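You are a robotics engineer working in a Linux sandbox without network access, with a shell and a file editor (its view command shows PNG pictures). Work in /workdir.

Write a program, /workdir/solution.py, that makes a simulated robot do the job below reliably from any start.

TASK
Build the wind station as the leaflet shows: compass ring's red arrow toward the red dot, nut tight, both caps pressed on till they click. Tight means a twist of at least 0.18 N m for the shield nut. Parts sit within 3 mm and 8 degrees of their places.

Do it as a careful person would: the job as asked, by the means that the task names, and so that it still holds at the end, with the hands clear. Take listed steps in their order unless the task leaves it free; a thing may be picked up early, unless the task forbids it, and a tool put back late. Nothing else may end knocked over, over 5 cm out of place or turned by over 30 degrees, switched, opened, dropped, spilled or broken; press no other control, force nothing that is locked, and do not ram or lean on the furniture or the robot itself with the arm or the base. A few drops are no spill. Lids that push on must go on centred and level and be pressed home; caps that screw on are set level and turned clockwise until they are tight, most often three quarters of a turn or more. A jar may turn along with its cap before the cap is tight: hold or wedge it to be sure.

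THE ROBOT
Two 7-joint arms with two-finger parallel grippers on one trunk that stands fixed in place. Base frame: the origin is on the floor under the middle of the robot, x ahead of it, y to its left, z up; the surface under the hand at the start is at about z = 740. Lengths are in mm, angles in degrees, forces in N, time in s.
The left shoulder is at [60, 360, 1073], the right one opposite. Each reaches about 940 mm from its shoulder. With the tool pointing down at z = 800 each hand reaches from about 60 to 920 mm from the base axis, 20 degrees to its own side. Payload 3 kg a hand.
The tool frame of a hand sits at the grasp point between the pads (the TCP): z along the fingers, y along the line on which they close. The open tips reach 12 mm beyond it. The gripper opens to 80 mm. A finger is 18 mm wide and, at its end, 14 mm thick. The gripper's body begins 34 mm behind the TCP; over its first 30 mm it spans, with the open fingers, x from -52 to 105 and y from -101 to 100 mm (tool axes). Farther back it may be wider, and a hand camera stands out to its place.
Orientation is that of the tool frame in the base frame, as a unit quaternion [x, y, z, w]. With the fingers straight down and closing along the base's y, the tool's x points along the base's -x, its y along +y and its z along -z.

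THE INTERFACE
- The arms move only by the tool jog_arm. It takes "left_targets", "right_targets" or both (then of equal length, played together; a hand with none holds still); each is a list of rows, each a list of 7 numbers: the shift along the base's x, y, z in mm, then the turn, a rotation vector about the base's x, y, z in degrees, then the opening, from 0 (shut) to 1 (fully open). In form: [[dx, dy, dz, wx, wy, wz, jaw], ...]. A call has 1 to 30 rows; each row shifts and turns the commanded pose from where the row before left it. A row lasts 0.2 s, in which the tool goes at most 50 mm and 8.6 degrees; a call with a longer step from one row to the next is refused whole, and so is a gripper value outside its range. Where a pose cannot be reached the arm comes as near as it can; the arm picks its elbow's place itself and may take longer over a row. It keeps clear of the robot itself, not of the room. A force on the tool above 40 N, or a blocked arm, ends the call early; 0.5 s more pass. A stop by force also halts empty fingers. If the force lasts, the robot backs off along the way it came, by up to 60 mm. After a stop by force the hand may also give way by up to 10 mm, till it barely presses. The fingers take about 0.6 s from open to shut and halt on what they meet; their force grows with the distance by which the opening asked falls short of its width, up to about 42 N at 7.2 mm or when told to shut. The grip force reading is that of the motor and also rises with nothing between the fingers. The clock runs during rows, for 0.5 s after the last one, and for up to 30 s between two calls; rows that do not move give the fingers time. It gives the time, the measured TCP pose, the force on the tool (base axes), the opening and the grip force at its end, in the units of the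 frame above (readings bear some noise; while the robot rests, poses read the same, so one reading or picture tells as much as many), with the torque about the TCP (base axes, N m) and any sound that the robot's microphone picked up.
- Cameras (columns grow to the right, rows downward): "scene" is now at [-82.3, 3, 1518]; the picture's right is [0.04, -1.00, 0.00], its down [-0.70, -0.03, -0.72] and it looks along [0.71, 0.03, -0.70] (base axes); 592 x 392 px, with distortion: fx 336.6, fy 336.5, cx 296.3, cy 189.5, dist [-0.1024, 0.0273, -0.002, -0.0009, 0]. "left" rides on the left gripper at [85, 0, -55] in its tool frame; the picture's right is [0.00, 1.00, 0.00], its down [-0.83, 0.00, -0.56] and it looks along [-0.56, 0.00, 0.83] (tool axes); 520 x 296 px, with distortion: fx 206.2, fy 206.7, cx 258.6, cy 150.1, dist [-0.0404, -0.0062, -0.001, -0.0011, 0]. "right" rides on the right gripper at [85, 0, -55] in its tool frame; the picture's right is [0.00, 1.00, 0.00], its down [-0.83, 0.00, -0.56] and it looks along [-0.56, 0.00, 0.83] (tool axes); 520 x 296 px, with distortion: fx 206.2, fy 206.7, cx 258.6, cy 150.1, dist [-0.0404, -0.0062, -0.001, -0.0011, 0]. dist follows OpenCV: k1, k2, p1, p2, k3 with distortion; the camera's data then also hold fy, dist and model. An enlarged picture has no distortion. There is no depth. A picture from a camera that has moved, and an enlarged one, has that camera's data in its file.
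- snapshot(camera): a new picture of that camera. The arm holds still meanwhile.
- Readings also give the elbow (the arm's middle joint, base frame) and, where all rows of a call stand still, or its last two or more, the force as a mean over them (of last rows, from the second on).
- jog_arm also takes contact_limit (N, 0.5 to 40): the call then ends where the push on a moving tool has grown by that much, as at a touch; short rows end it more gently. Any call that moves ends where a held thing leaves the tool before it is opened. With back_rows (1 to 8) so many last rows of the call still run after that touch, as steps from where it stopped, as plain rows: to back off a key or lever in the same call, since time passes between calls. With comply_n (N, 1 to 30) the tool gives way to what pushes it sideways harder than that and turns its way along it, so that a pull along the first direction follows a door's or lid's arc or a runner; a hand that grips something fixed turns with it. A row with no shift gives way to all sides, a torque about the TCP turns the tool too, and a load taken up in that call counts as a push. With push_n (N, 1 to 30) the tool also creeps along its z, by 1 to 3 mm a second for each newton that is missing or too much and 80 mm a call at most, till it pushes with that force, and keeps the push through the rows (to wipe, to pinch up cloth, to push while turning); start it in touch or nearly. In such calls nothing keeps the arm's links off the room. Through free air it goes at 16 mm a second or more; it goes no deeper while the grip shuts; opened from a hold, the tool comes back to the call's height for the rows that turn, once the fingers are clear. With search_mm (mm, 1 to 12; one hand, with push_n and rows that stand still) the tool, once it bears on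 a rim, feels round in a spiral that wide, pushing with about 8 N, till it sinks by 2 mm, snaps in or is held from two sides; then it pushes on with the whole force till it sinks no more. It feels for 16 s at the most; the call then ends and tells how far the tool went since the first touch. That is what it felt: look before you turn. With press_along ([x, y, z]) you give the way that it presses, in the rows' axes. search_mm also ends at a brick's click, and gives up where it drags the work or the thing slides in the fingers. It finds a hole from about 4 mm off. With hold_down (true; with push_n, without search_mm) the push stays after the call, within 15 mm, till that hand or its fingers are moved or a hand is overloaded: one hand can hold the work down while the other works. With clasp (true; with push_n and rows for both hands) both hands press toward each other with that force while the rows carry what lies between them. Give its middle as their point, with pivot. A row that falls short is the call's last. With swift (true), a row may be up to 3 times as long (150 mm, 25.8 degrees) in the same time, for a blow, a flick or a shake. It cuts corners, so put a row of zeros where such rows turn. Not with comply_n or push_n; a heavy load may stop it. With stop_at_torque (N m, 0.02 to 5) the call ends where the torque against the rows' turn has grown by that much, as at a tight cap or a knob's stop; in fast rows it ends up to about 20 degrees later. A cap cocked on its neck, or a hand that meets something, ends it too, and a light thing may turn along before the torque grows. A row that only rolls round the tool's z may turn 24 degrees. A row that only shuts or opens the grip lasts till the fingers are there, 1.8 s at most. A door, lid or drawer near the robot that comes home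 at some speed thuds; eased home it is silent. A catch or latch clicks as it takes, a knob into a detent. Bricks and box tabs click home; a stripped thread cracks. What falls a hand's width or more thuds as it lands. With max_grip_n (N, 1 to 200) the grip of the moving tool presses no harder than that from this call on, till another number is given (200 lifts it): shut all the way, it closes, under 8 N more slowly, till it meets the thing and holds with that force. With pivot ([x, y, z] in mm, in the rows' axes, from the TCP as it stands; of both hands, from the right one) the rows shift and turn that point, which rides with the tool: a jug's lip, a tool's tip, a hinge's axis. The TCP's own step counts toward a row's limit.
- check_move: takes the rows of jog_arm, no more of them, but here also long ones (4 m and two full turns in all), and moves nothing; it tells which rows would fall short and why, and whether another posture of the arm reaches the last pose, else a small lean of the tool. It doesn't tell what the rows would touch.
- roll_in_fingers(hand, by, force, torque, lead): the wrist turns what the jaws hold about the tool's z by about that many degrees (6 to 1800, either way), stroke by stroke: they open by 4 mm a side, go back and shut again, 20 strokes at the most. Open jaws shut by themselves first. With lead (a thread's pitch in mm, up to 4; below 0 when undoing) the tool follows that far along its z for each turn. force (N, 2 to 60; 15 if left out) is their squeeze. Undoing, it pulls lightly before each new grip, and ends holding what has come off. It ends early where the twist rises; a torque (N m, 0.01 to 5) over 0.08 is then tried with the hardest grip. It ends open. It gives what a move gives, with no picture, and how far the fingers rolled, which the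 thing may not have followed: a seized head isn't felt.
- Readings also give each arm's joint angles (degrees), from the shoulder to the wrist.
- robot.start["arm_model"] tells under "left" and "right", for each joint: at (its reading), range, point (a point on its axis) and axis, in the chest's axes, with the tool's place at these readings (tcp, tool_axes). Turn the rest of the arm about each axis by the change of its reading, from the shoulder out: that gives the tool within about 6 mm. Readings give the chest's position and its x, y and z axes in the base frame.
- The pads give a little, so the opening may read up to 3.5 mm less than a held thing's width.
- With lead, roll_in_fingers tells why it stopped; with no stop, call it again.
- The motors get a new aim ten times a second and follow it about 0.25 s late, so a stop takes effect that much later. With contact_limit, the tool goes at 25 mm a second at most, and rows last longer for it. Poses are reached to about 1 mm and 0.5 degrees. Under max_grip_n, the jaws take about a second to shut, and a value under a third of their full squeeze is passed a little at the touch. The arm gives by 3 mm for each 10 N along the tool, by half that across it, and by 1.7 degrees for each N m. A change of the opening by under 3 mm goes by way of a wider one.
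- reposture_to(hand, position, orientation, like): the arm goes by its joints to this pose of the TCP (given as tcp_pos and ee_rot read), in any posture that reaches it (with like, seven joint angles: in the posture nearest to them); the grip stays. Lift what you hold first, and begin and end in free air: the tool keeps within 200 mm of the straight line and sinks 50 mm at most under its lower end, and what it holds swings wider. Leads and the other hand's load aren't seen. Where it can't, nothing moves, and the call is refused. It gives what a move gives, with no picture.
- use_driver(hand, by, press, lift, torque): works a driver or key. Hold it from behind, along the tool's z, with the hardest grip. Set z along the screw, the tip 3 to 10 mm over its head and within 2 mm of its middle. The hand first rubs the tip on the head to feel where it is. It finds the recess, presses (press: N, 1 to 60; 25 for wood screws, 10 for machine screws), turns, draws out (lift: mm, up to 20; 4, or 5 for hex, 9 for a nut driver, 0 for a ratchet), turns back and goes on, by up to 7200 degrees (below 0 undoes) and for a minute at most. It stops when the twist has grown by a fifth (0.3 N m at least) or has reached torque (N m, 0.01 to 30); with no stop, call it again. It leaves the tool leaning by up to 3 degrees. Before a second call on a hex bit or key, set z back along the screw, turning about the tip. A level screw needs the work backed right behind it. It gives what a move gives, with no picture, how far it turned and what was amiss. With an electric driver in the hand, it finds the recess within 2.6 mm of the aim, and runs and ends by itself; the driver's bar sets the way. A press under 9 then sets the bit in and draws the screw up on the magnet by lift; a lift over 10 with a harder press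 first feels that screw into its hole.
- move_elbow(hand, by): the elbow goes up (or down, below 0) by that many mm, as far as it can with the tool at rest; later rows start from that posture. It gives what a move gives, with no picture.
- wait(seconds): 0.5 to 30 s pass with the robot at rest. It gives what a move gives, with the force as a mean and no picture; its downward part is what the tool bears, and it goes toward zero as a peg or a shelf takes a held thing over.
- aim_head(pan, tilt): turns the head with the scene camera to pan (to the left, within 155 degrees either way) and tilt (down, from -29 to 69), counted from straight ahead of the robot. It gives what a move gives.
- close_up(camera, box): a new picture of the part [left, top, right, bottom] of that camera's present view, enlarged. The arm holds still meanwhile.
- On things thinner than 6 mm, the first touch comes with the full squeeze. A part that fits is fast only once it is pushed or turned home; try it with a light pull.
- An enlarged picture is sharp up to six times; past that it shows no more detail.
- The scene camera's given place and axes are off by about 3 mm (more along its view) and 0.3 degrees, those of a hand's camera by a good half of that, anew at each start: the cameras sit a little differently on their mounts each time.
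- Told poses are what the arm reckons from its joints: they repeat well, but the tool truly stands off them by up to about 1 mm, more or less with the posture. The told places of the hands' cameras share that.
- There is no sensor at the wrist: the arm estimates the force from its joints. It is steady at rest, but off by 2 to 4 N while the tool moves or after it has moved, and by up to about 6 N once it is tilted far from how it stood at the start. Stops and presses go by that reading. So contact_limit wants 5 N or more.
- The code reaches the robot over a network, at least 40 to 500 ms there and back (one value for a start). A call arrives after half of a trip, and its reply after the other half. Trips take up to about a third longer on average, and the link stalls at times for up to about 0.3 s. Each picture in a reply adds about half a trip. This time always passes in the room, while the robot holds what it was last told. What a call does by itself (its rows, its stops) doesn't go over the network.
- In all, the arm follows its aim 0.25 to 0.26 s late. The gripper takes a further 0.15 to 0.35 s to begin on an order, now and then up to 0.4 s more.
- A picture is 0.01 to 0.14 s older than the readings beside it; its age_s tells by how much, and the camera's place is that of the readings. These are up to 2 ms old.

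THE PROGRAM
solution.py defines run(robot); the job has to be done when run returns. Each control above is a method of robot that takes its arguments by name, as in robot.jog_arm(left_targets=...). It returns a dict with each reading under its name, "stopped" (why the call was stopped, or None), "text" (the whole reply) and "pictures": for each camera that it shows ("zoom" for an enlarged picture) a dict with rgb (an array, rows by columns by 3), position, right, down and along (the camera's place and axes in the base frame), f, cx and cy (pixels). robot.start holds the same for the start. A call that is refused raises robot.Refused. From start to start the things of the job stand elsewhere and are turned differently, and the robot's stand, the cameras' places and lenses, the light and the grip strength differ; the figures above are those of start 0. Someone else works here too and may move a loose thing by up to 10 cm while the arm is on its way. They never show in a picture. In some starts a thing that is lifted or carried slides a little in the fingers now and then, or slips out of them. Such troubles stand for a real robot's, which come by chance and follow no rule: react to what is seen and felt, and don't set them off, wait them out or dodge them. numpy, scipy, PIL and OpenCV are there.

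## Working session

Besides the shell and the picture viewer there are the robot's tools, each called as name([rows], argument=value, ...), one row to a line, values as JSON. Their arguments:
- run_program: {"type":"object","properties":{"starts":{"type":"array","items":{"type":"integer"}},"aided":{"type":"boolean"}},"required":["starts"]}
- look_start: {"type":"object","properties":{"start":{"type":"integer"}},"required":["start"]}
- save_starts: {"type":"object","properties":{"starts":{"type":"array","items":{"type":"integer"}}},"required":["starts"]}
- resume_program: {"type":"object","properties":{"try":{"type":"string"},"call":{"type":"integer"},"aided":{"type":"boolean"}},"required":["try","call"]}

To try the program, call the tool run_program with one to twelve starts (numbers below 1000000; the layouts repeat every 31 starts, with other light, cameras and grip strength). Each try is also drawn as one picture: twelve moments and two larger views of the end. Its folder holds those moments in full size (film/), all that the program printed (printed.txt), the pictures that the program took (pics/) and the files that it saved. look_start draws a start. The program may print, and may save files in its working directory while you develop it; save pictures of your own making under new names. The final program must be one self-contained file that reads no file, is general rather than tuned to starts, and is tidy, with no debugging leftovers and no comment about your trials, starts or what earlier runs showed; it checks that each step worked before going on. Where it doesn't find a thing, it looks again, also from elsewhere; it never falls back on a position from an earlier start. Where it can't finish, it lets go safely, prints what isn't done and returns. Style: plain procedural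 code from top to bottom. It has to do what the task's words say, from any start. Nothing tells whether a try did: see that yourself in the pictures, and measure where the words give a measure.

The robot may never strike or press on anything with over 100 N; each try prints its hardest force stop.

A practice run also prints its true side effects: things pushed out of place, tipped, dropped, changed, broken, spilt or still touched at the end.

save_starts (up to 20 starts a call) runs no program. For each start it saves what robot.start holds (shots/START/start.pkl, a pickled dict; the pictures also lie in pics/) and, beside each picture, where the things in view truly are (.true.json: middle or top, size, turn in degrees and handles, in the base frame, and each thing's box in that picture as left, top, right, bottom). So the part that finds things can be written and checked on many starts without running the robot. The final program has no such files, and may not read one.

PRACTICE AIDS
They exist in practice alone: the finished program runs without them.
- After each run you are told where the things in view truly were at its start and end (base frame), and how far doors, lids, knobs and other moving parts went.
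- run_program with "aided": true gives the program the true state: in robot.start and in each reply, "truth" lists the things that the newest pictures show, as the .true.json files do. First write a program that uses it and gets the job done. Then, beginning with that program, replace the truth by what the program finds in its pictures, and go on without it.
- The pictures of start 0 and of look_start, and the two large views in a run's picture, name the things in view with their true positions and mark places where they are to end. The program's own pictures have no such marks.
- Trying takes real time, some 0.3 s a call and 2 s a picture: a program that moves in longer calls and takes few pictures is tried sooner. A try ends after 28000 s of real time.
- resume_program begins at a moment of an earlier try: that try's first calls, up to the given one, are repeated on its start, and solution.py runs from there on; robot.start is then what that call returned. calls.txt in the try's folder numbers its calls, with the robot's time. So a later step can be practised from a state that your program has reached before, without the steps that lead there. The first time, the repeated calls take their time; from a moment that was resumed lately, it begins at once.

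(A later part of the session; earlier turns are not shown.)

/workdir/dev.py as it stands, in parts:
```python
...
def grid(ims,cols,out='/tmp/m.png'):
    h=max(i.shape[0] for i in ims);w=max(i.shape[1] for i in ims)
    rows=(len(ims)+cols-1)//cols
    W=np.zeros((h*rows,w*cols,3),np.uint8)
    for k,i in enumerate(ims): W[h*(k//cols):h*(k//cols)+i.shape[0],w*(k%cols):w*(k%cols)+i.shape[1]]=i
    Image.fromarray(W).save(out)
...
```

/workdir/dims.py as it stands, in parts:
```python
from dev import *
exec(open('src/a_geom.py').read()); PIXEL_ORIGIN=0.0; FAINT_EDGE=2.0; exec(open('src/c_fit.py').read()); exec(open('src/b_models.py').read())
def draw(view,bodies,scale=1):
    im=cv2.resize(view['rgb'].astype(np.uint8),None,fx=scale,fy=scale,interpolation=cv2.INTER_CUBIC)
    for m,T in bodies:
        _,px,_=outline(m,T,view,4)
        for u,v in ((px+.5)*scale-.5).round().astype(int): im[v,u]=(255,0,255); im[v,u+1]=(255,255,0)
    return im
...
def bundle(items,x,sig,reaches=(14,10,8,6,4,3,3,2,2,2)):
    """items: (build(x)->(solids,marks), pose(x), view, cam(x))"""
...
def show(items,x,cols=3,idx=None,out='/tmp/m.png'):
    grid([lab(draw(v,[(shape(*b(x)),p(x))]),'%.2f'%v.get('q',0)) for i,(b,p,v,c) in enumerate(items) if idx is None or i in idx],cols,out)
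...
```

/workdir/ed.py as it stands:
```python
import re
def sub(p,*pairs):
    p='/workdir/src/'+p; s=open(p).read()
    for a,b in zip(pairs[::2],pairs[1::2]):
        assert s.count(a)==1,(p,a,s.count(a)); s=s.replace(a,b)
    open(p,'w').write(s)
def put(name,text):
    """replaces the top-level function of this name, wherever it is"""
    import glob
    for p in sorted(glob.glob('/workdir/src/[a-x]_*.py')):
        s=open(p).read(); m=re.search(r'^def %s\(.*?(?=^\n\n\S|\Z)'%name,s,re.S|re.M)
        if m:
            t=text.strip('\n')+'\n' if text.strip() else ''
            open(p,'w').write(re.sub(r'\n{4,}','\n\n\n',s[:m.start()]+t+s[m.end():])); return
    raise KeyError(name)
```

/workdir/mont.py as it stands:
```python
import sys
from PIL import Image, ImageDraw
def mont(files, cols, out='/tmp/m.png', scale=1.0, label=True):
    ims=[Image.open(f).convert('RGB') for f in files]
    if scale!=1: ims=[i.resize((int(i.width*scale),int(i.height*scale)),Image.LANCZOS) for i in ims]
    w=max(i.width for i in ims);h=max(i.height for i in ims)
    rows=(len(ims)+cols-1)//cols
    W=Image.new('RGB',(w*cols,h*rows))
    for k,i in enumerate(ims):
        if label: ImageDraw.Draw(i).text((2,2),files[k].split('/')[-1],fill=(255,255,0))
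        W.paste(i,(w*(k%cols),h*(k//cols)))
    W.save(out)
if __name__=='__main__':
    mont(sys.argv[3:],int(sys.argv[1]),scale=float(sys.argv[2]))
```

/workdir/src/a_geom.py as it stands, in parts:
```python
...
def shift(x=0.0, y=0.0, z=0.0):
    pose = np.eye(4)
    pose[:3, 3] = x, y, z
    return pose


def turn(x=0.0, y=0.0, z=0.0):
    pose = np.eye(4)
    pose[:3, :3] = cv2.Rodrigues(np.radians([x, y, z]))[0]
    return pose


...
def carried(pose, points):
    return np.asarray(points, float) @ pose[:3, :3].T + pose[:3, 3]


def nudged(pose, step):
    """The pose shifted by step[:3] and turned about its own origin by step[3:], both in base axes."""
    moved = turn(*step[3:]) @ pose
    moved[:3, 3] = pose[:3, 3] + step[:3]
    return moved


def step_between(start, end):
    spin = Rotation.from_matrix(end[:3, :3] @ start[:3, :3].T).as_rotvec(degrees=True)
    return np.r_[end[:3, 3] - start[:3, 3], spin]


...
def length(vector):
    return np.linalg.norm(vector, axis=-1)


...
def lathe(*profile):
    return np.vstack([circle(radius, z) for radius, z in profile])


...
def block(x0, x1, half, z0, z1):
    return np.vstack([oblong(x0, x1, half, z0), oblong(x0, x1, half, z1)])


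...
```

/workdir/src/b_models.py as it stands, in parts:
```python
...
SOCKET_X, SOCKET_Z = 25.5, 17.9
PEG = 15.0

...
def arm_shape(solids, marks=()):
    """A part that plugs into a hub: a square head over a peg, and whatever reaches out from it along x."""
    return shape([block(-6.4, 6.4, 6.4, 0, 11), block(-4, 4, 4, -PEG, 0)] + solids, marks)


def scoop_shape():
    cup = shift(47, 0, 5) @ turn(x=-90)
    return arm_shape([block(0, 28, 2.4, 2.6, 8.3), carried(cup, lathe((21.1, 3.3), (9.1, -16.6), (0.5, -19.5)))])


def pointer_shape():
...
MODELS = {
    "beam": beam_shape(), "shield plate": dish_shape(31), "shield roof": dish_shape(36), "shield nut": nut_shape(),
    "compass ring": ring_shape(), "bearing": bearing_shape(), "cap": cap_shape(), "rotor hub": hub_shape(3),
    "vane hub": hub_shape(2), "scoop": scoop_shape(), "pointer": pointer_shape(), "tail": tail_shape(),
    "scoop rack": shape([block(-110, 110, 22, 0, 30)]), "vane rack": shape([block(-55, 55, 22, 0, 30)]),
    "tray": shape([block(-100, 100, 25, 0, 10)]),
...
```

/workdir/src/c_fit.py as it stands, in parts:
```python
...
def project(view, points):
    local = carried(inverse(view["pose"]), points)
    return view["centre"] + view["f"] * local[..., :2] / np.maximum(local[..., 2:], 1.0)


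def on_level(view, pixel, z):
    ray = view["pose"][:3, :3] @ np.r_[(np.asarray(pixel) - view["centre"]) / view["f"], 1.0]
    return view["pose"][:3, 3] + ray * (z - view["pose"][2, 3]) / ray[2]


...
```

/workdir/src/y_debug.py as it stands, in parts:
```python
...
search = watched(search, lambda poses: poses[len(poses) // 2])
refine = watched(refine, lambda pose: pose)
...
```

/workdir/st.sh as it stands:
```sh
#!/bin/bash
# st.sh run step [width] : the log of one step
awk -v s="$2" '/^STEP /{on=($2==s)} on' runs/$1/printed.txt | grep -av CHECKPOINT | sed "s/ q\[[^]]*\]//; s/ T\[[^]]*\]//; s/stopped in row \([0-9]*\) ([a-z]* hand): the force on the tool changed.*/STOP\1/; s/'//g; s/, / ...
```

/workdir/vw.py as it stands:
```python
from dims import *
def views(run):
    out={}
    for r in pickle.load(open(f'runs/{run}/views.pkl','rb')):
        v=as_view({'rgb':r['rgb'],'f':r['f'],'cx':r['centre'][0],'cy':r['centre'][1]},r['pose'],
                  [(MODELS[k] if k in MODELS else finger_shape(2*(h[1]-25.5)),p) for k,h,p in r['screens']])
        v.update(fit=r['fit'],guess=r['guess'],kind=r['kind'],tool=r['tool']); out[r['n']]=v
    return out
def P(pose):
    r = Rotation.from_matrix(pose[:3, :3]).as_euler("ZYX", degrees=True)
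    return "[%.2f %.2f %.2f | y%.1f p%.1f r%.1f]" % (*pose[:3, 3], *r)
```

```bash
cd /workdir && cat > d13.py <<'EOF'
from vw import *
V={s:views('014_start%d'%s) for s in (0,1,3,7)}
def build(x):
    cup = shift(x['cx'], 0, x['cz']) @ turn(x=-90)
    return ([block(-x['h'],x['h'],x['h'],0,x['hz']),block(-x['p'],x['p'],x['p'],-x['pl'],0),block(0,28,x['aw'],x['a0'],x['a1']),
            carried(cup,lathe((x['r0'],x['y0']),(x['r1'],x['y1']),(0.5,x['y2'])))],[])
x=dict(cx=46,cz=5.5,h=6.2,hz=11,p=4,pl=15,aw=2.4,a0=2.6,a1=8.3,r0=20.5,y0=3.2,r1=8.8,y1=-16,y2=-19)
sig=dict(hz=1,cz=1)
items=[]
def add(s,n,base,sg):
    v=V[s][n]; t='%d_%d_'%(s,n)
    for k,q in zip('xyzabc',sg): x[t+k]=0; sig[t+k]=q
    c=v['pose'].copy()
    items.append((build,lambda x,t=t,base=base: nudged(base,[x[t+k] for k in 'xyzabc']),v,lambda x,c=c:c))
def atz(T,z): T=T.copy(); T[2,3]=z; return T
for s,n in ((0,70),(0,75),(0,80),(1,72),(1,77),(3,68),(7,72)):
    add(s,n,atz(V[s][n]['fit'],769.6),(3,3,.05,.3,.3,3))
for s,n in ((0,73),(0,78),(0,83),(1,75),(1,80),(7,75)):
    add(s,n,atz(V[s][n]['fit'],830.3),(3,3,.05,.3,.3,3))
for s,n in ((0,72),(0,77),(0,82),(1,74),(1,79),(3,70),(7,74)):
    add(s,n,V[s][n]['fit'],(3,1,3,.3,1,1))
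# neighbours in the rack, seen from the side
for s,n in ((0,70),(0,75),(1,72),(1,77),(3,68),(7,72)):
    v=dict(V[s][n]); V[s][n+1000]=v
    T=atz(v['fit'],769.6)@shift(y=-75)
    T,q=search(MODELS['scoop'],[T],v,5,(3,3,0,0,0,3)); print(q)
    add(s,n+1000,T,(3,3,.05,.3,.3,3))
# lying
v=V[3][73]; best=None
import itertools
p0=on_level(v,[(940-728)/1.4,(562-413)/1.4],746)
for r in (90,-90):
  for yaw in range(0,360,10):
    for pitch in (-15,):
        T=shift(*p0)@turn(z=yaw)@turn(y=pitch)@turn(x=r)@shift(z=-5.5)
        e=length(project(v,carried(T,[46,0,5.5]))-[(1102-728)/1.4,(572-413)/1.4])+length(project(v,carried(T,[0,0,-15]))-[(948-728)/1.4,(497-413)/1.4])
        if best is None or e<best[0]: best=(e,T)
T,q=search(MODELS['scoop'],[nudged(best[1],[0,0,0,0,0,a]) for a in range(-8,9,2)],v,5,(3,3,3,8,8,8)); print(best[0],q,P(T))
add(3,73,T,(3,3,3,5,5,5))
x=bundle(items,x,sig,(6,5,4,3,3,2,2,2))
print({k:round(v,2) for k,v in x.items() if '_' not in k})
for b,p,v,c in items: print(P(p(x)),round(v['q'],2))
show(items,x,3,[0,7,13,14,20,len(items)-1])
EOF
python3 d13.py
```

```text
0.6241805999665647
0.6227980060896403
0.5206663685038369
0.6137389441830429
0.6301257103681565
0.6625523075615007
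17.724678574622285 0.7672467566671826 [645.87 322.96 744.83 | y26.4 p-13.9 r82.6]
{'cx': np.float64(45.76), 'cz': np.float64(5.13), 'h': np.float64(6.36), 'hz': np.float64(11.14), 'p': np.float64(4.13), 'pl': np.float64(13.2), 'aw': np.float64(2.44), 'a0': np.float64(2.93), 'a1': np.float64(8.08), 'r0': np.float64(20.85), 'y0': np.float64(3.14), 'r1': np.float64(8.82), 'y1': np.float64(-16.19), 'y2': np.float64(-18.52)}
[654.26 271.06 769.62 | y101.3 p2.4 r0.1] 0.9
[728.21 286.53 769.62 | y101.3 p2.4 r-0.0] 0.91
[802.23 301.76 769.62 | y101.3 p2.4 r-0.2] 0.88
[652.61 282.29 769.60 | y82.5 p2.7 r-0.0] 0.93
[725.14 273.03 769.59 | y82.5 p2.7 r-0.1] 0.93
[679.12 288.40 769.62 | y92.4 p2.4 r0.1] 0.93
[641.65 195.65 769.62 | y117.4 p2.4 r0.0] 0.85
[847.38 117.59 830.31 | y45.4 p0.5 r0.9] 0.83
[854.32 97.64 830.31 | y-2.0 p0.1 r-0.3] 0.78
[853.96 95.19 830.30 | y-7.2 p0.4 r0.1] 0.81
[834.33 114.14 830.28 | y44.3 p1.2 r0.8] 0.9
[842.39 92.87 830.29 | y-7.4 p0.4 r0.1] 0.87
[845.31 117.17 830.27 | y42.7 p1.4 r1.2] 0.89
[-3.12 -0.13 15.64 | y0.3 p-29.3 r180.0] 0.81
[-4.53 -0.11 14.85 | y0.2 p-28.6 r-179.9] 0.78
[-2.89 -0.29 16.18 | y0.0 p-29.8 r-179.9] 0.76
[-5.31 0.01 15.75 | y-0.1 p-28.1 r179.6] 0.86
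[-2.57 -0.13 13.11 | y-0.1 p-32.2 r-179.8] 0.76
[-6.53 -0.04 14.04 | y0.1 p-29.4 r179.9] 0.79
[-3.73 -0.21 15.97 | y0.6 p-30.3 r179.6] 0.78
[728.44 286.36 769.59 | y101.8 p2.7 r-0.7] 0.84
[802.20 301.74 769.59 | y101.8 p2.7 r-0.8] 0.85
[727.07 272.82 769.59 | y82.8 p2.8 r-1.1] 0.89
[799.43 263.53 769.59 | y82.8 p2.7 r-1.1] 0.87
[754.79 291.71 769.59 | y93.1 p2.7 r-0.5] 0.89
[708.86 230.69 769.60 | y117.7 p2.7 r-0.4] 0.86
[645.67 323.12 744.54 | y25.5 p-11.4 r84.8] 0.77
```

View /tmp/m.png

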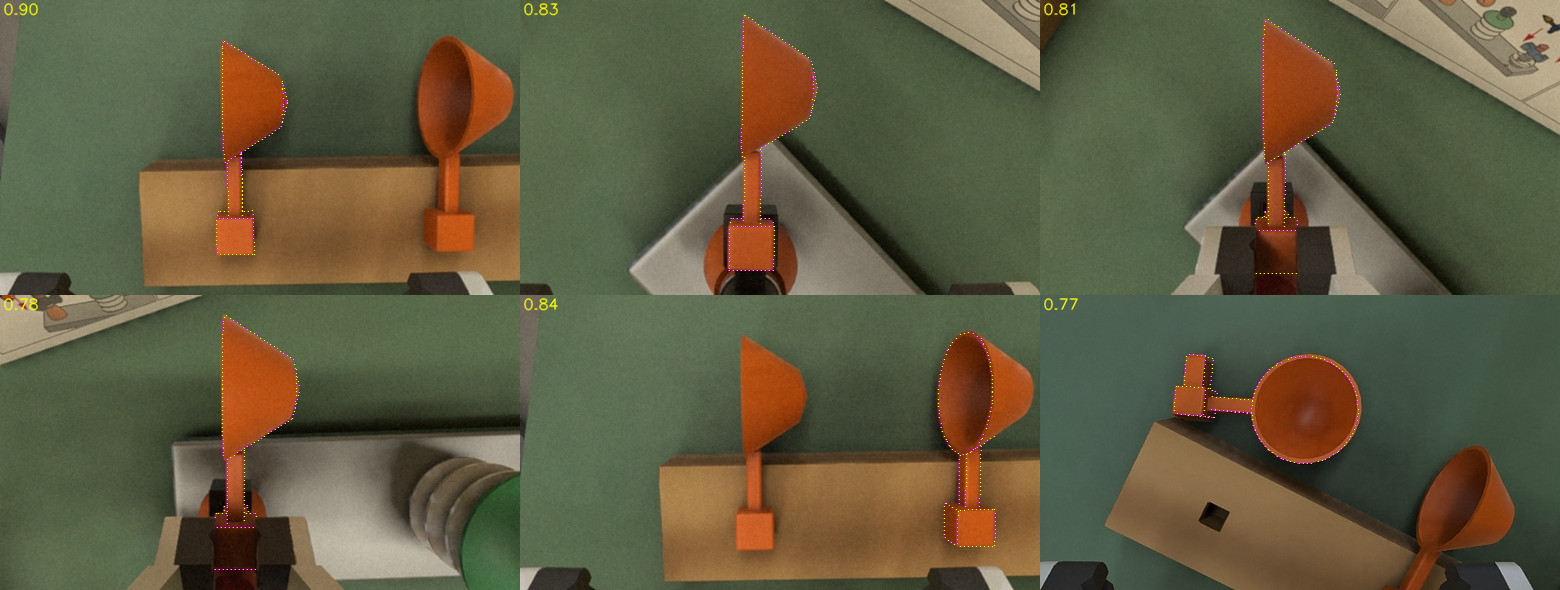

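```bash
cd /workdir && ./st.sh 014_start1 9 | head -24; ./st.sh 014_start7 13 170 | head -50;  ./st.sh 014_start7 15 | head -12
```

```text
STEP 9 mount [left,bearing,-135.0]
PLAN left bearing [597.26 71.34 765.02 | y-30.0 p-22.0 r180.0] [820.17 93.23 819.64 | y-14.9 p-22.0 r180.0]
622.1 r [479.8,-500.4,980.5] F[2.2,-0.1,0.6] w79.8 g0  
626.2 l [596.9,71.5,815.1] F[-0.7,-0.3,0.6] w80.0 g0  
FIT 45 bearing 0.84 [594.24 73.37 749.76 | y0.0 p0.0 r0.0] d=[-1.46,1.13,-0.24,0.0,0.0,0.0]
630.5 l [595.0,73.1,765.2] F[-0.6,0.3,-0.4] w36.0 g0 {cl9} 
631.5 l [596.1,72.2,765.1] F[-0.5,0.3,0.1] w36.0 g0  
632.5 l [596.1,72.2,765.0] F[-0.3,0.2,-0.2] w21.0 g23  
634.1 l [595.6,72.7,790.5] F[-1.3,0.3,-0.4] w21.0 g23  
636.4 l [773.3,106.4,875.7] F[-1.2,0.5,-0.2] w21.0 g23  
FIT 46 beam 0.73 [816.79 -38.70 738.62 | y-89.7 p0.0 r0.0] d=[-1.99,2.6,0.0,0.0,0.0,0.2]
638.3 l [817.9,96.1,870.0] F[-0.7,0.6,0.5] w21.0 g23  
FIT 47 bearing 0.31 [-5.62 -1.42 13.23 | y-31.8 p-18.4 r-169.3] d=[2.12,-1.41,-0.07,0.01,0.84,-0.0]
Trouble: the bearing does not sit in the fingers as it should
639.8 l wai [817.9,96.2,870.0] F[-0.5,0.5,0.7] w21.0 g23 {seconds: 0.5} 
641.3 l [817.9,96.3,889.9] F[-0.4,0.3,0.2] w21.0 g23  
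643.9 l [596.2,72.4,790.2] F[-0.4,0.0,0.3] w21.0 g23  
646.5 l [596.0,71.8,765.0] F[-0.3,0.7,0.8] w21.0 g23 {cl8} 
648.6 l [595.9,72.4,787.0] F[-0.9,1.5,1.0] w31.0 g0  
650.4 l [595.6,72.2,812.0] F[-0.2,1.9,1.4] w80.0 g0  
652.9 l [595.8,72.2,930.1] F[-0.8,0.2,-0.3] w80.0 g0  
656.5 l [479.6,500.3,980.0] F[-0.2,1.4,1.1] w80.0 g0  
STOCK 48 10 [(vane hub,[776.0,-392.0],0.83),(rotor hub,[613.0,173.0],0.81),(cap,[606.0,-27.0],0.74),(cap,[610.0,-77.0],0.72),(tail,[916.0,-307.0],0.63
STOCK 49 3 [(tray,[603.0,-2.0],0.85),(scoop rack,[730.0,273.0],0.81),(vane rack,[888.0,-322.0],0.73)]
STEP 13 mount [left,cap,-135.0]
PLAN left cap [633.99 -54.11 766.57 | y-30.0 p-18.0 r180.0] [830.73 98.98 853.65 | y-15.2 p-18.0 r180.0]
627.6 r [480.0,-499.3,979.8] F[-1.1,0.7,-0.7] w80.0 g0  
632.0 l [633.3,-54.7,816.7] F[-1.0,1.8,-1.5] w79.5 g0  
FIT 61 cap 0.87 [634.35 -57.00 749.77 | y0.0 p0.0 r0.0] d=[2.53,-4.14,-0.23,0.0,0.0,0.0]
637.2 l [636.0,-58.5,765.8] F[-0.3,0.6,0.0] w35.5 g0 {cl9} 
638.7 l [636.0,-58.5,765.9] F[-0.4,0.6,-0.1] w19.8 g43  
640.6 l [636.1,-58.3,792.4] F[0.2,0.9,-0.9] w19.8 g44  
643.4 l [783.9,110.7,877.2] F[-0.3,0.9,-1.5] w19.5 g44  
FIT 62 beam 0.55 [825.83 -36.18 739.09 | y-90.2 p0.0 r0.0] d=[-1.93,-0.82,0.0,0.0,0.0,0.04]
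645.8 l [828.3,97.4,871.0] F[0.4,1.9,-2.1] w19.5 g44  
FIT 63 cap 0.34 [-9.10 -0.24 14.73 | y-31.2 p-16.3 r-170.3] d=[-1.98,0.25,0.09,0.0,-0.72,0.01]
GOAL [829.92 97.60 856.97 | y-15.0 p-18.9 r180.0]
647.6 l [829.9,96.6,866.3] F[0.3,1.5,-2.0] w19.5 g44  
648.8 l [829.9,97.9,866.1] F[0.6,1.4,-2.0] w19.5 g44  
651.0 l [831.5,99.5,859.1] F[3.5,3.5,0.6] w19.5 g45 {cl8} 
652.5 l [831.7,99.4,858.2] F[4.7,4.2,2.4] w19.5 g44 {cl8} 
PART [-136.84 1.87 102.21 | y105.1 p-0.4 r0.0]
654.6 l [832.2,99.5,857.3] F[1.5,3.8,12.7] w19.5 g44 {push_n: 13,press_along: [0,0,-1]} 
656.6 l [833.1,99.2,855.9] F[1.9,3.8,17.5] w19.5 g44 {push_n: 18,press_along: [0,0,-1]} 
658.6 l [833.3,99.0,855.5] F[-0.7,4.9,22.6] w19.5 g44 {push_n: 23,press_along: [0,0,-1]} 
Trouble: the cap does not click
659.9 l wai [833.3,99.0,855.4] F[-0.8,4.9,22.6] w19.5 g44 {seconds: 0.5} 
662.0 l [829.5,98.2,872.9] F[-0.2,0.9,-2.1] w19.5 g44  
665.7 l [638.1,-59.2,792.2] F[0.8,1.0,-2.0] w19.5 g44  
668.6 l [637.3,-59.0,768.4] F[-0.1,2.2,-0.3] w19.5 g44 {cl8} STOP10
670.9 l [637.6,-59.0,789.8] F[-0.3,1.3,-1.4] w29.5 g0  
672.9 l [637.5,-58.9,814.7] F[-0.4,0.9,-1.8] w80.0 g0  
675.5 l [637.7,-58.9,929.9] F[0.1,1.3,-2.0] w80.0 g0  
679.6 l [480.5,500.3,979.7] F[1.0,1.1,-1.8] w80.0 g0  
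STOCK 64 6 [(cap,[629.0,-54.0],0.74),(scoop,[802.0,277.0],0.58),(scoop,[869.0,312.0],0.54),(tail,[896.0,-289.0],0.53),(pointer,[835.0,-287.0],0.44),(scoop,[937.0,347.0],0
STOCK 65 3 [(tray,[634.0,-30.0],0.9),(vane rack,[864.0,-287.0],0.69),(scoop rack,[868.0,311.0],0.68)]
PLAN left cap [631.06 -55.58 766.57 | y-30.0 p-18.0 r180.0] [828.72 98.16 853.65 | y-15.2 p-18.0 r180.0]
694.9 l [631.2,-55.3,816.5] F[0.5,0.7,-1.4] w80.0 g0  
FIT 66 cap 0.87 [631.75 -57.02 749.79 | y0.0 p0.0 r0.0] d=[2.86,-2.69,-0.21,0.0,0.0,0.0]
699.5 l [633.8,-58.6,765.9] F[-0.1,0.4,-1.5] w35.8 g0 {cl9} 
700.9 l [633.9,-58.5,765.9] F[0.0,0.4,-1.6] w19.8 g44  
702.8 l [633.9,-58.6,792.3] F[-0.3,0.0,-1.9] w19.8 g44  
705.4 l [782.8,110.9,877.2] F[-1.3,1.9,-2.2] w19.8 g44  
FIT 67 beam 0.61 [825.18 -35.82 739.09 | y-90.0 p0.0 r0.0] d=[-0.66,0.36,0.0,0.0,0.0,0.23]
707.8 l [827.8,98.6,870.3] F[-0.8,1.2,-1.9] w19.8 g44  
FIT 68 cap 0.83 [-8.59 0.00 14.96 | y-31.3 p-15.6 r-170.7] d=[-1.14,0.2,0.44,0.02,-0.11,0.02]
GOAL [828.49 98.27 856.97 | y-15.0 p-18.1 r-180.0]
709.6 l [828.4,98.6,866.6] F[-1.2,0.9,-1.9] w19.8 g44  
711.8 l [828.8,100.0,857.9] F[-2.2,3.9,-0.6] w19.8 g44 {cl8} 
PART [-136.72 0.28 101.93 | y105.2 p0.1 r0.0]
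713.8 l [828.9,100.6,854.4] F[-8.6,6.9,13.4] w19.8 g45 {push_n: 13,press_along: [0,0,-1]} 
>> heard: snap
715.9 l [828.3,98.3,866.7] F[-0.5,0.7,-2.6] w29.8 g0  
718.1 l [828.7,98.1,891.6] F[-1.1,1.5,-2.2] w80.0 g0  
STEP 15 mount [left,scoop,-135.0]
777.2 l [800.9,106.7,865.8] F[-0.8,1.0,-0.9] w32.0 g0  
779.6 l [800.9,107.0,834.2] F[0.1,1.2,-1.5] w32.0 g0 {cl9} 
783.4 l [809.7,80.0,834.1] F[-0.8,6.3,-0.2] w20.0 g3  
786.4 l [809.1,78.7,898.5] F[-0.9,0.9,-1.2] w31.8 g0  
FIT 76 rotor hub 0.61 [825.45 101.46 812.09 | y-3.3 p0.0 r0.0] d=[-1.39,2.39,0.0,0.0,0.0,6.96]
Trouble: no part of this kind lies where a hand can grip it
789.6 l wai [809.2,78.7,898.5] F[-0.9,1.0,-1.4] w31.8 g0 {seconds: 0.5} 
791.8 l [809.2,79.3,930.4] F[-0.5,1.4,-1.4] w43.8 g0  
797.3 l [480.0,500.4,980.5] F[-0.8,0.5,-1.2] w43.8 g0  
STOCK 77 4 [(scoop,[774.0,268.0],0.56),(scoop,[707.0,233.0],0.56),(tail,[896.0,-289.0],0.54),(pointer,[835.0,-286.0],0.45)]
STOCK 78 3 [(tray,[634.0,-30.0],0.92),(vane rack,[656.0,207.0],0.76),(scoop rack,[884.0,-288.0],0.29)]
```

```bash
cd /workdir && ./st.sh 014_start0 1 | head -10; ./st.sh 014_start0 18; ./st.sh 014_start0 19;  ./st.sh 014_start0 20 | head -26
```

```text
STEP 1 mount [right,shield plate,0]
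PLAN right shield plate [731.06 -132.89 765.87 | y15.0 p-34.0 r180.0] [829.66 -31.75 790.14 | y15.0 p-34.0 r180.0]
37.8 r [731.0,-133.5,816.0] F[1.8,-0.6,-1.9] w79.9 g0  
FIT 8 shield plate 0.07 [738.90 -143.62 739.99 | y0.0 p0.0 r0.0] d=[7.49,-10.82,-0.01,0.0,0.0,0.0]
Trouble: the shield plate is not where it was
39.4 r wai [731.0,-133.6,816.1] F[2.0,-0.6,-1.8] w79.9 g0 {seconds: 0.5} 
42.6 r [731.0,-132.7,930.1] F[1.9,-1.6,-3.4] w79.9 g0  
46.2 r [480.7,-499.1,980.1] F[1.3,1.3,-1.2] w79.9 g0  
STOCK 9 17 [(shield plate,[732.0,-37.0],0.86),(rotor hub,[624.0,160.0],0.84),(vane hub,[658.0,-306.0],0.83),(shield plate,[689.0,-108.0],0.83),(shield
STOCK 10 3 [(tray,[626.0,-11.0],0.84),(scoop rack,[785.0,297.0],0.76),(vane rack,[943.0,-268.0],0.72)]
STEP 18 align_hub [left,rotor hub,0,120]
846.6 l [817.0,122.2,866.1] F[0.4,-0.1,0.6] w32.1 g0  
848.9 l [816.6,122.3,834.0] F[0.9,1.4,1.3] w32.1 g0 {cl9} 
851.4 l [805.0,111.8,834.2] F[1.0,1.6,0.2] w20.0 g0  
853.9 l [804.9,112.1,898.9] F[-0.7,1.4,-2.0] w32.1 g0  
FIT 86 rotor hub 0.67 [828.87 99.46 812.27 | y-90.5 p0.0 r0.0] d=[0.58,1.25,0.0,0.0,0.0,-0.01]
856.6 l wai [804.9,112.1,898.9] F[-0.4,1.2,-2.0] w32.1 g0 {seconds: 0.5} 
STEP 19 mount [right,pointer,135.0]
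DRAG [943.21 -268.07 740.00 | y-16.2 p0.0 r0.0] [939.87 -279.60 740.00 | y-10.2 p0.0 r0.0] [718.40 -239.93 740.00 | y-10.2 p0.0 r0.0] [-42.34 0.00 37.
860.5 l [479.7,500.3,979.6] F[1.0,-0.9,-0.3] w32.1 g0  
864.1 r [902.4,-255.8,846.4] F[1.1,0.9,-1.3] w79.9 g0  
FIT 87 vane rack 0.85 [941.65 -266.32 740.00 | y-16.0 p0.0 r0.0] d=[-1.56,1.75,0.0,0.0,0.0,0.18]
866.5 r [900.3,-254.6,811.8] F[1.6,-0.7,-2.0] w51.0 g0  
869.0 r [900.4,-254.1,777.3] F[1.4,-0.4,-0.6] w51.0 g0 {cl9} 
875.6 r [676.1,-232.8,778.2] F[4.2,-0.4,1.6] w37.0 g4  
878.1 r [676.7,-232.6,847.1] F[1.0,0.0,-1.7] w51.0 g0  
FIT 88 vane rack 0.79 [717.90 -239.84 740.00 | y-10.2 p0.0 r0.0] d=[-0.5,0.08,0.0,0.0,0.0,-0.04]
PLAN right pointer [689.43 -234.87 786.32 | y-100.6 p-18.3 r180.0] [848.60 -165.89 846.16 | y14.4 p-21.0 r180.0]
881.3 r [688.5,-234.6,835.8] F[-0.2,-0.4,-0.5] w79.9 g0  
FIT 89 pointer 0.82 [688.24 -234.53 770.22 | y-100.0 p2.7 r0.0] d=[-1.14,0.6,-0.08,-0.0,0.0,0.53]
885.7 r [688.1,-233.1,786.0] F[-2.0,-0.4,0.3] w27.3 g0 {cl9} 
887.0 r [688.1,-233.1,786.3] F[-1.6,0.1,0.5] w12.0 g42  
888.7 r [688.2,-233.9,811.9] F[-0.6,-0.9,-1.5] w12.0 g42  
892.7 r [836.3,-202.4,887.4] F[0.7,0.8,-1.9] w12.0 g42  
FIT 90 vane hub 0.67 [827.10 -171.20 812.27 | y-165.4 p0.0 r0.0] d=[2.21,0.78,0.0,0.0,0.0,0.2]
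895.0 r [849.7,-165.8,868.8] F[0.9,-0.3,-0.4] w12.0 g42  
FIT 91 pointer 0.64 [-5.34 -0.39 15.59 | y-0.1 p-23.4 r-179.8] d=[-0.86,0.05,0.09,0.0,0.38,0.03]
GOAL [850.63 -165.42 846.61 | y14.6 p-23.4 r179.8]
896.6 r [849.8,-165.4,864.6] F[1.5,-0.3,-2.1] w12.0 g42  
897.7 r [850.8,-165.4,862.9] F[0.8,-0.2,-1.8] w12.0 g42  
898.8 r [850.7,-165.6,864.7] F[0.8,-0.5,-1.7] w12.0 g41  
901.3 r [850.7,-164.9,846.6] F[0.2,0.8,-1.7] w12.0 g42 {cl8} 
PART [127.36 26.59 90.89 | y105.0 p0.1 r-0.3]
903.4 r [850.8,-165.5,868.5] F[1.8,-0.2,-1.2] w22.0 g0  
905.5 r [850.9,-165.2,893.6] F[0.4,0.4,-0.6] w79.9 g0  
FIT 92 pointer 0.69 [852.81 -164.49 830.21 | y13.9 p0.2 r-0.2] d=[1.03,0.29,-1.96,-0.25,0.18,-0.72]
907.4 r wai [850.9,-165.3,893.4] F[0.3,0.3,-1.0] w79.9 g0 {seconds: 0.5} 
STEP 20 mount [right,tail,135.0]
913.5 r [801.1,-177.6,866.3] F[1.1,-0.5,-1.5] w32.2 g0  
915.8 r [800.5,-178.0,834.3] F[1.1,0.1,-0.5] w32.2 g0 {cl9} 
920.7 r [840.9,-194.5,833.8] F[0.2,-0.8,-0.3] w19.3 g1  
923.1 r [840.6,-194.8,899.1] F[1.2,-0.7,-1.0] w32.3 g0  
FIT 93 vane hub 0.72 [826.42 -169.86 812.27 | y-57.3 p0.0 r0.0] d=[-0.69,1.35,0.0,0.0,0.0,0.87]
930.4 r [811.5,-147.4,866.6] F[1.1,0.1,-0.2] w32.3 g0  
932.7 r [811.3,-147.2,834.2] F[1.7,0.2,-0.2] w32.3 g0 {cl9} 
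936.0 r [799.3,-171.9,834.2] F[1.2,0.9,-0.6] w19.3 g0  
938.3 r [798.9,-171.8,899.5] F[1.1,-0.5,-1.7] w32.3 g0  
FIT 94 vane hub 0.79 [827.74 -170.24 812.27 | y1.4 p0.0 r0.0] d=[1.33,-0.38,0.0,0.0,0.0,-2.38]
Trouble: no part of this kind lies where a hand can grip it
940.9 r wai [799.0,-171.8,899.5] F[0.6,-0.1,-1.1] w32.3 g0 {seconds: 0.5} 
942.6 l [480.1,499.8,979.6] F[0.4,0.2,-0.7] w44.0 g0  
944.8 r [798.9,-172.1,929.9] F[0.5,0.1,-1.3] w44.2 g0  
948.8 r [480.4,-500.0,979.8] F[0.2,0.0,-0.4] w44.2 g0  
STOCK 95 1 [(tail,[748.0,-246.0],0.67)]
STOCK 96 3 [(tray,[625.0,-11.0],0.92),(scoop rack,[788.0,300.0],0.86),(vane rack,[718.0,-240.0],0.78)]
DRAG [717.86 -240.32 740.00 | y-10.2 p0.0 r0.0] [717.86 -240.32 740.00 | y-10.2 p0.0 r0.0] [673.57 -232.36 740.00 | y-10.2 p0.0 r0.0] [-10.49 0.00 37.
961.1 r [707.1,-238.0,847.0] F[0.2,-0.4,0.0] w79.9 g0  
FIT 97 vane rack 0.59 [717.62 -239.77 740.00 | y-10.3 p0.0 r0.0] d=[-0.23,0.55,0.0,0.0,0.0,-0.11]
963.1 r [706.9,-237.7,812.3] F[0.3,0.8,0.0] w79.9 g0  
965.2 r [707.4,-238.2,790.1] F[-0.2,-0.6,-1.1] w79.9 g0 {cl9} STOP7
Trouble: a move of the right hand was STOP7
966.4 r wai [707.1,-237.5,790.3] F[0.3,-1.1,-2.0] w79.9 g0 {seconds: 0.5} 
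967.7 l [480.1,500.0,979.6] F[0.2,-1.1,-0.5] w56.0 g0  
```

```bash
cd /workdir && python3 mont.py 3 1.15 runs/014_start1/f0{45,46,47}.jpg runs/014_start7/f0{61,62,63,66,67,68}.jpg
```

```text
(no output)
```

View /tmp/m.png

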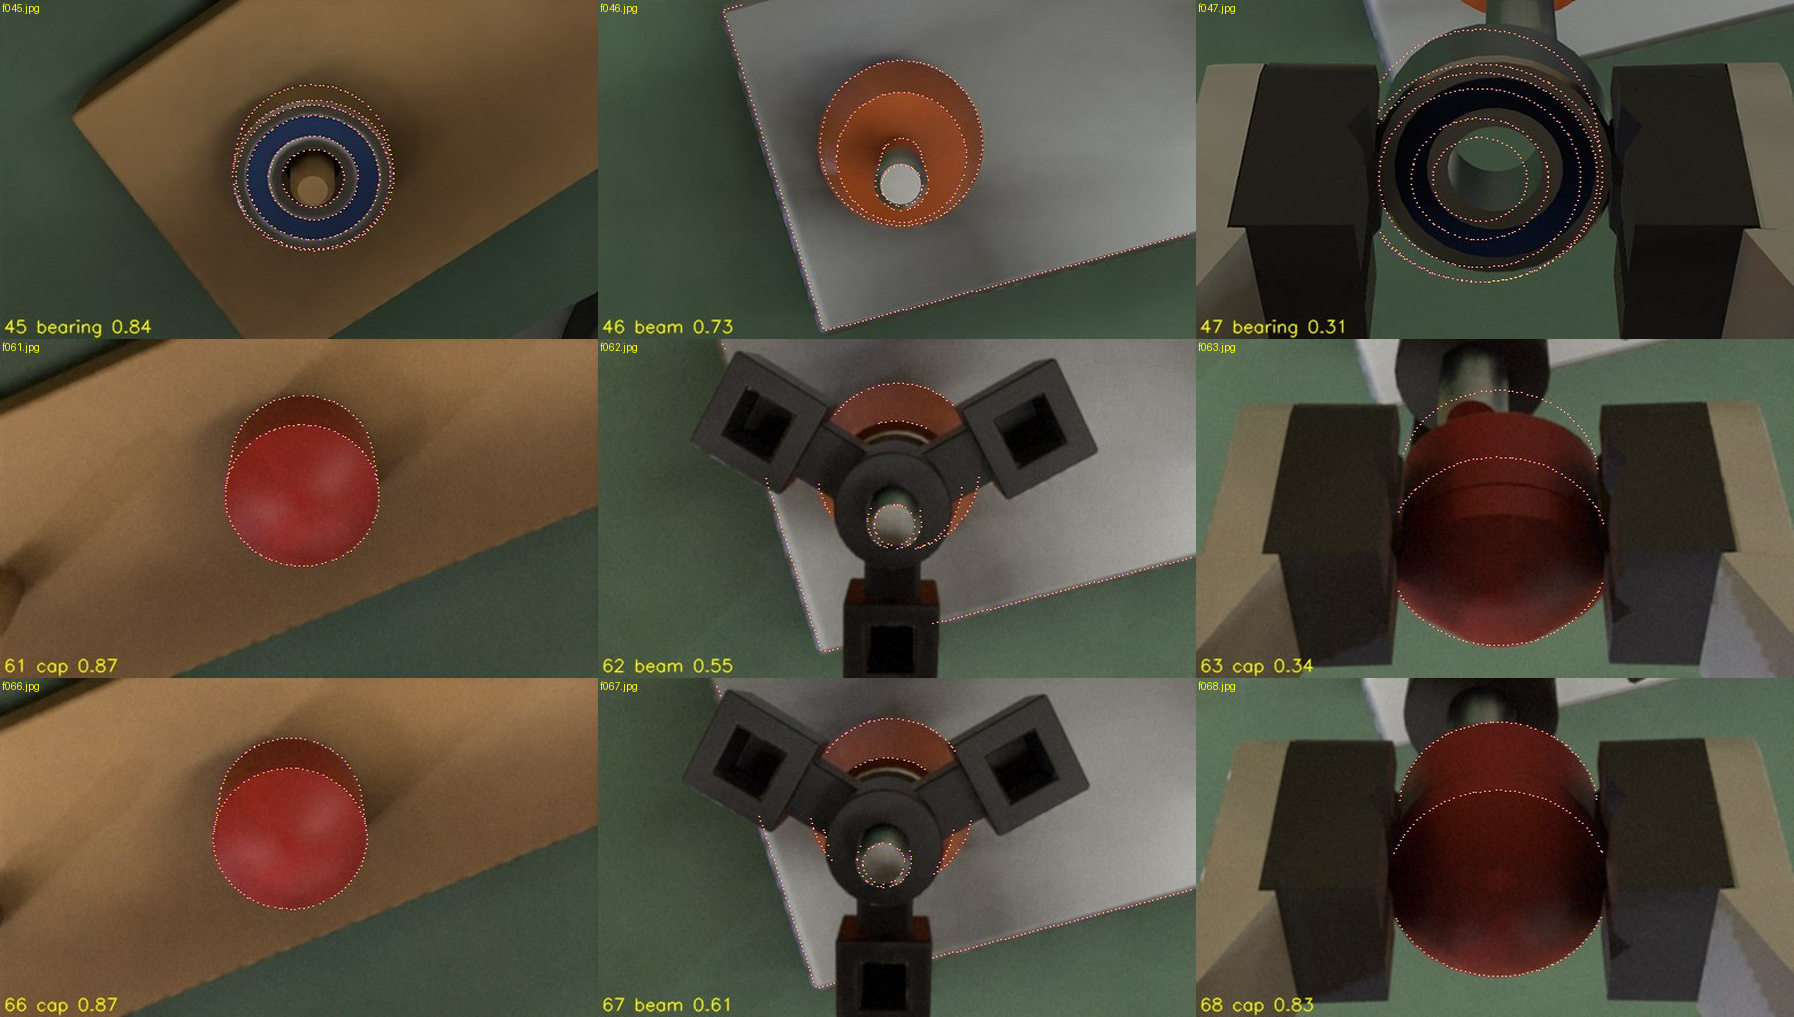

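```bash
cd /workdir && python3 - <<'EOF'
from ed import *
put('scoop_shape','''
def scoop_shape():
    cup = shift(45.8, 0, 5.3) @ turn(x=-90)
    return arm_shape([block(0, 28, 2.45, 3, 8), carried(cup, lathe((20.85, 3.15), (8.8, -16.2), (0.5, -18.5)))])
''')
sub('b_models.py','PEG = 15.0','PEG = 13.2')
EOF
cat > d14.py <<'EOF'
from vw import *
import sys
ims=[]
for run in sys.argv[1:]:
    V=views(run)
    for n,v in V.items():
        if v['kind'] in MODELS and length(v['fit'][:3,3])<100:
            m=MODELS[v['kind']]; g=v['guess']
            T0,q0=refine(m,g,[v],(0.5,0.5,0.3,0.2,0.5,0.5))
            T,q=search(m,[nudged(g,[0,0,0,0,a,0]) for a in range(-30,31,6)],v,9,(3,0.5,3,0.3,6,0.5),(0,2),6)
            down=v['tool'][2,:3]*-1
            print(run,n,v['kind'],'%.2f'%q0,step_between(g,T0).round(1),'| %.2f'%q,step_between(g,T).round(1), '<<<<' if q0<0.8*q else '')
            if q0<0.8*q: ims.append(lab(draw(v,[(m,T)]),'%s %d'%(run,n))); ims.append(lab(draw(v,[(m,g)]),'guess'))
if ims: grid(ims,4,'/tmp/m.png')
EOF
python3 d14.py 014_start{0,1,3,7}
```

```text
014_start0 13 shield plate 0.76 [-0.  -0.7  0.5 -0.   0.  -0.2] | 0.81 [-0.1 -0.7  0.6 -0.1 -0.  -0.2] 
014_start0 17 shield plate 0.79 [ 0.2  0.1  0.3 -0.  -0.  -0.2] | 0.80 [ 0.2  0.1  0.4 -0.1 -0.1 -0.2] 
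014_start0 21 shield plate 0.81 [ 0.1  0.1  0.4 -0.1 -0.1 -0.3] | 0.82 [ 0.   0.1  0.5 -0.2 -0.2 -0.3] 
014_start0 25 shield roof 0.84 [-0.3  0.   0.2 -0.  -0.1 -0.1] | 0.85 [-0.3  0.   0.3 -0.  -0.2 -0.1] 
014_start0 29 shield nut 0.83 [-0.1  0.8  0.3 -0.   0.2 -0.1] | 0.83 [-0.1  0.8  0.3 -0.   0.2 -0. ] 
014_start0 40 compass ring 0.87 [-0.5  0.4 -0.1 -0.1  0.1  0.2] | 0.87 [-0.5  0.4 -0.1 -0.2 -0.   0.1] 
014_start0 44 bearing 0.95 [ 0.1  0.  -0.  -0.  -0.2 -0.1] | 0.96 [ 0.1  0.  -0.  -0.1 -0.3 -0.1] 
014_start0 48 bearing 0.94 [-0.6 -0.4 -0.1  0.  -0.1  0. ] | 0.94 [-1.2 -0.4  0.3  0.  -0.7  0. ] 
014_start0 52 rotor hub 0.67 [-0.1 -0.3  0.6  0.1  0.3 -0.8] | 0.72 [-0.3 -0.3  0.9  0.2  0.5 -0.8] 
014_start0 57 vane hub 0.79 [-0.4  0.5 -0.1 -0.   0.3 -0. ] | 0.80 [-0.3  0.5 -0.2 -0.1  0.4 -0. ] 
014_start0 62 cap 0.90 [-0.6  0.1  0.2 -0.  -0.2 -0.1] | 0.91 [-0.8  0.1  0.3 -0.1 -0.3 -0.1] 
014_start0 66 cap 0.84 [-1.2  0.5  0.1  0.   0.1  0.1] | 0.85 [-1.5  0.5  0.3  0.1 -0.2  0.1] 
014_start0 72 scoop 0.61 [ 0.7 -0.   0.2  0.  -0.1  0.1] | 0.76 [ 1.4 -0.   0.1  0.1  0.4  0.1] 
014_start0 77 scoop 0.67 [ 0.8 -0.1  0.1 -0.   0.2  0. ] | 0.76 [ 1.  -0.2  0.2  0.   1.2  0.1] 
014_start0 82 scoop 0.46 [ 0.4  0.1  0.1  0.  -0.   0.1] | 0.76 [2.  0.  1.1 0.1 0.3 0.2] <<<<
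014_start0 91 pointer 0.62 [-0.5  0.  -0.2 -0.   0.2  0.1] | 0.66 [-0.6  0.  -0.   0.   0.8  0. ] 
014_start1 10 shield plate 0.77 [-0.  -0.1  0.7  0.   0.2  0.1] | 0.79 [-0.2 -0.   0.9  0.   0.2  0. ] 
014_start1 14 shield plate 0.77 [-0.  -0.7  0.6  0.   0.1  0.1] | 0.75 [-0.2 -0.7  0.7  0.   0.   0.1] 
014_start1 18 shield plate 0.75 [-0.1 -0.4  0.5  0.   0.1  0.2] | 0.76 [-0.2 -0.4  0.6  0.1 -0.   0.2] 
014_start1 22 shield roof 0.80 [-0.5  0.3  0.8 -0.   0.2 -0. ] | 0.81 [-0.7  0.3  1.1 -0.   0.1  0. ] 
014_start1 26 shield nut 0.73 [-0.  -0.5  0.6 -0.   0.6 -0.1] | 0.76 [ 0.2 -0.5  0.5 -0.1  1.  -0.2] 
014_start1 39 compass ring 0.84 [ 0.4 -0.1  0.9 -0.   0.4 -0.1] | 0.85 [ 0.3 -0.1  1.  -0.   0.4 -0.1] 
014_start1 43 bearing 0.93 [ 0.2  0.2  0.3 -0.  -0.  -0. ] | 0.94 [-0.1  0.2  0.5 -0.  -0.3 -0. ] 
014_start1 47 bearing 0.23 [-0.1 -0.   0.1  0.   0.2 -0. ] | 0.96 [ 1.5  0.   1.3 -0.1 -0.5 -0.1] <<<<
014_start1 52 bearing 0.25 [-0.2  0.   0.3  0.   0.5  0. ] | 0.95 [ 1.3 -0.3  1.2 -0.2 -0.7 -0.2] <<<<
014_start1 56 rotor hub 0.30 [ 1.3 -0.1  0.2  0.1 -0.1 -0.3] | 0.77 [ 1.8  0.2  1.1 -0.3 -0.   0.5] <<<<
014_start1 61 vane hub 0.75 [ 0.1 -0.3  0.7 -0.   0.3 -0.1] | 0.76 [-0.3 -0.3  1.  -0.1  0.  -0.1] 
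014_start1 66 cap 0.88 [-0.6 -0.1  0.8 -0.  -0.  -0. ] | 0.87 [-1.  -0.1  1.  -0.  -0.3 -0. ] 
014_start1 70 cap 0.92 [ 0.9  0.4  1.2 -0.1 -0.1 -0.1] | 0.92 [ 0.7  0.4  1.3 -0.1 -0.2 -0.1] 
014_start1 74 scoop 0.73 [ 0.3  0.3 -0.2 -0.1  0.4 -0.1] | 0.80 [ 0.2  0.3 -0.1 -0.1  1.9 -0.1] 
014_start1 79 scoop 0.65 [ 0.8  0.2  0.2 -0.  -0.1 -0.2] | 0.80 [ 0.8  0.2  1.  -0.1  1.1 -0.2] 
014_start3 10 shield plate 0.79 [-0.5 -0.6  0.1  0.1  0.1  0.2] | 0.79 [-0.7 -0.6  0.2  0.1  0.   0.2] 
014_start3 14 shield plate 0.80 [-0.7 -0.1  0.1  0.   0.   0.2] | 0.79 [-0.8 -0.1  0.2  0.1 -0.   0.1] 
014_start3 18 shield plate 0.79 [-0.7  0.1  0.2  0.   0.1  0. ] | 0.81 [-0.8  0.1  0.3  0.  -0.   0. ] 
014_start3 22 shield roof 0.84 [-0.7  0.1  0.3 -0.  -0.  -0. ] | 0.86 [-0.8  0.1  0.4 -0.  -0.1 -0. ] 
014_start3 26 shield nut 0.74 [-0.4  0.2  0.2  0.   0.4  0. ] | 0.74 [-0.6  0.2  0.2  0.   0.4  0. ] 
014_start3 38 compass ring 0.88 [ 0.1 -0.5  0.2 -0.1  0.1  0.2] | 0.88 [ 0.1 -0.5  0.2 -0.1  0.1  0.2] 
014_start3 42 bearing 0.91 [-0.5  0.1 -0.2  0.   0.1  0. ] | 0.93 [-0.8  0.1 -0.   0.  -0.1  0. ] 
014_start3 46 bearing 0.95 [-0.8  0.4 -0.3 -0.  -0.5 -0. ] | 0.95 [-1.3  0.4 -0.  -0.  -1.1 -0. ] 
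014_start3 50 rotor hub 0.73 [-2.   0.4 -0.2 -0.   0.1  0.3] | 0.74 [-2.4  0.4  0.  -0.1  0.2  0.4] 
014_start3 55 vane hub 0.83 [-0.7 -0.2  0.1 -0.   0.4 -0.1] | 0.85 [-0.9 -0.2  0.3 -0.   0.3 -0.1] 
014_start3 60 cap 0.84 [-0.8 -0.3  0.1 -0.  -0.  -0. ] | 0.84 [-1.  -0.3  0.2 -0.  -0.1 -0. ] 
014_start3 64 cap 0.88 [-1.5  0.   0.1 -0.   0.  -0.1] | 0.87 [-1.9  0.   0.3 -0.1 -0.2 -0.1] 
014_start3 70 scoop 0.42 [-0.3 -0.4 -0.1 -0.   0.1 -0.1] | 0.81 [-1.7 -0.4 -1.2 -0.   0.1 -0.1] <<<<
014_start7 10 shield plate 0.79 [-0.3 -0.5  0.5  0.1  0.1  0.3] | 0.82 [-0.5 -0.5  0.7  0.1  0.   0.3] 
014_start7 14 shield plate 0.79 [-0.1  0.1  0.4 -0.   0.1  0. ] | 0.83 [-0.2  0.1  0.5 -0.   0.   0. ] 
014_start7 18 shield plate 0.81 [-0.  -0.1  0.5  0.   0.   0.1] | 0.81 [-0.1 -0.1  0.6  0.  -0.   0. ] 
014_start7 22 shield roof 0.86 [-0.6 -0.5  0.5  0.   0.2  0.1] | 0.87 [-0.7 -0.5  0.6  0.1  0.1  0.1] 
014_start7 26 shield nut 0.72 [-0.7 -0.1 -0.4  0.  -0.3  0.2] | 0.78 [-1.3 -0.1 -0.2  0.1 -1.5  0.2] 
014_start7 37 compass ring 0.89 [-0.4 -0.  -0.   0.   0.2  0.1] | 0.90 [-0.4 -0.  -0.   0.   0.1  0.1] 
014_start7 41 bearing 0.95 [-0.3 -0.   0.1  0.   0.1  0.1] | 0.95 [-0.5 -0.   0.2  0.1 -0.1  0.1] 
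014_start7 45 bearing 0.92 [ 0.4  0.   0.3  0.  -0.3  0. ] | 0.92 [ 0.1  0.   0.5  0.  -0.6  0. ] 
014_start7 49 rotor hub 0.64 [ 1.4 -0.   0.6  0.1  0.1 -0.6] | 0.66 [ 1.5 -0.1  0.7  0.2  0.4 -0.5] 
014_start7 54 vane hub 0.85 [-0.4 -0.1  0.3  0.   0.4 -0.1] | 0.83 [-0.8 -0.1  0.5  0.   0.5 -0.1] 
014_start7 59 cap 0.91 [-0.6 -0.   0.2  0.   0.  -0. ] | 0.91 [-0.8 -0.   0.3  0.  -0.1  0. ] 
014_start7 63 cap 0.34 [-0.4  0.3 -0.4 -0.  -0.1 -0. ] | 0.71 [-3.5  0.4  1.5  0.  18.1  0. ] <<<<
014_start7 68 cap 0.81 [-0.9  0.2  0.3  0.   0.1  0. ] | 0.83 [-1.2  0.2  0.5  0.  -0.2  0. ] 
014_start7 74 scoop 0.47 [ 0.2  0.1  0.  -0.   0.1  0.2] | 0.74 [1.5 0.  0.8 0.  0.8 0.2] <<<<
```

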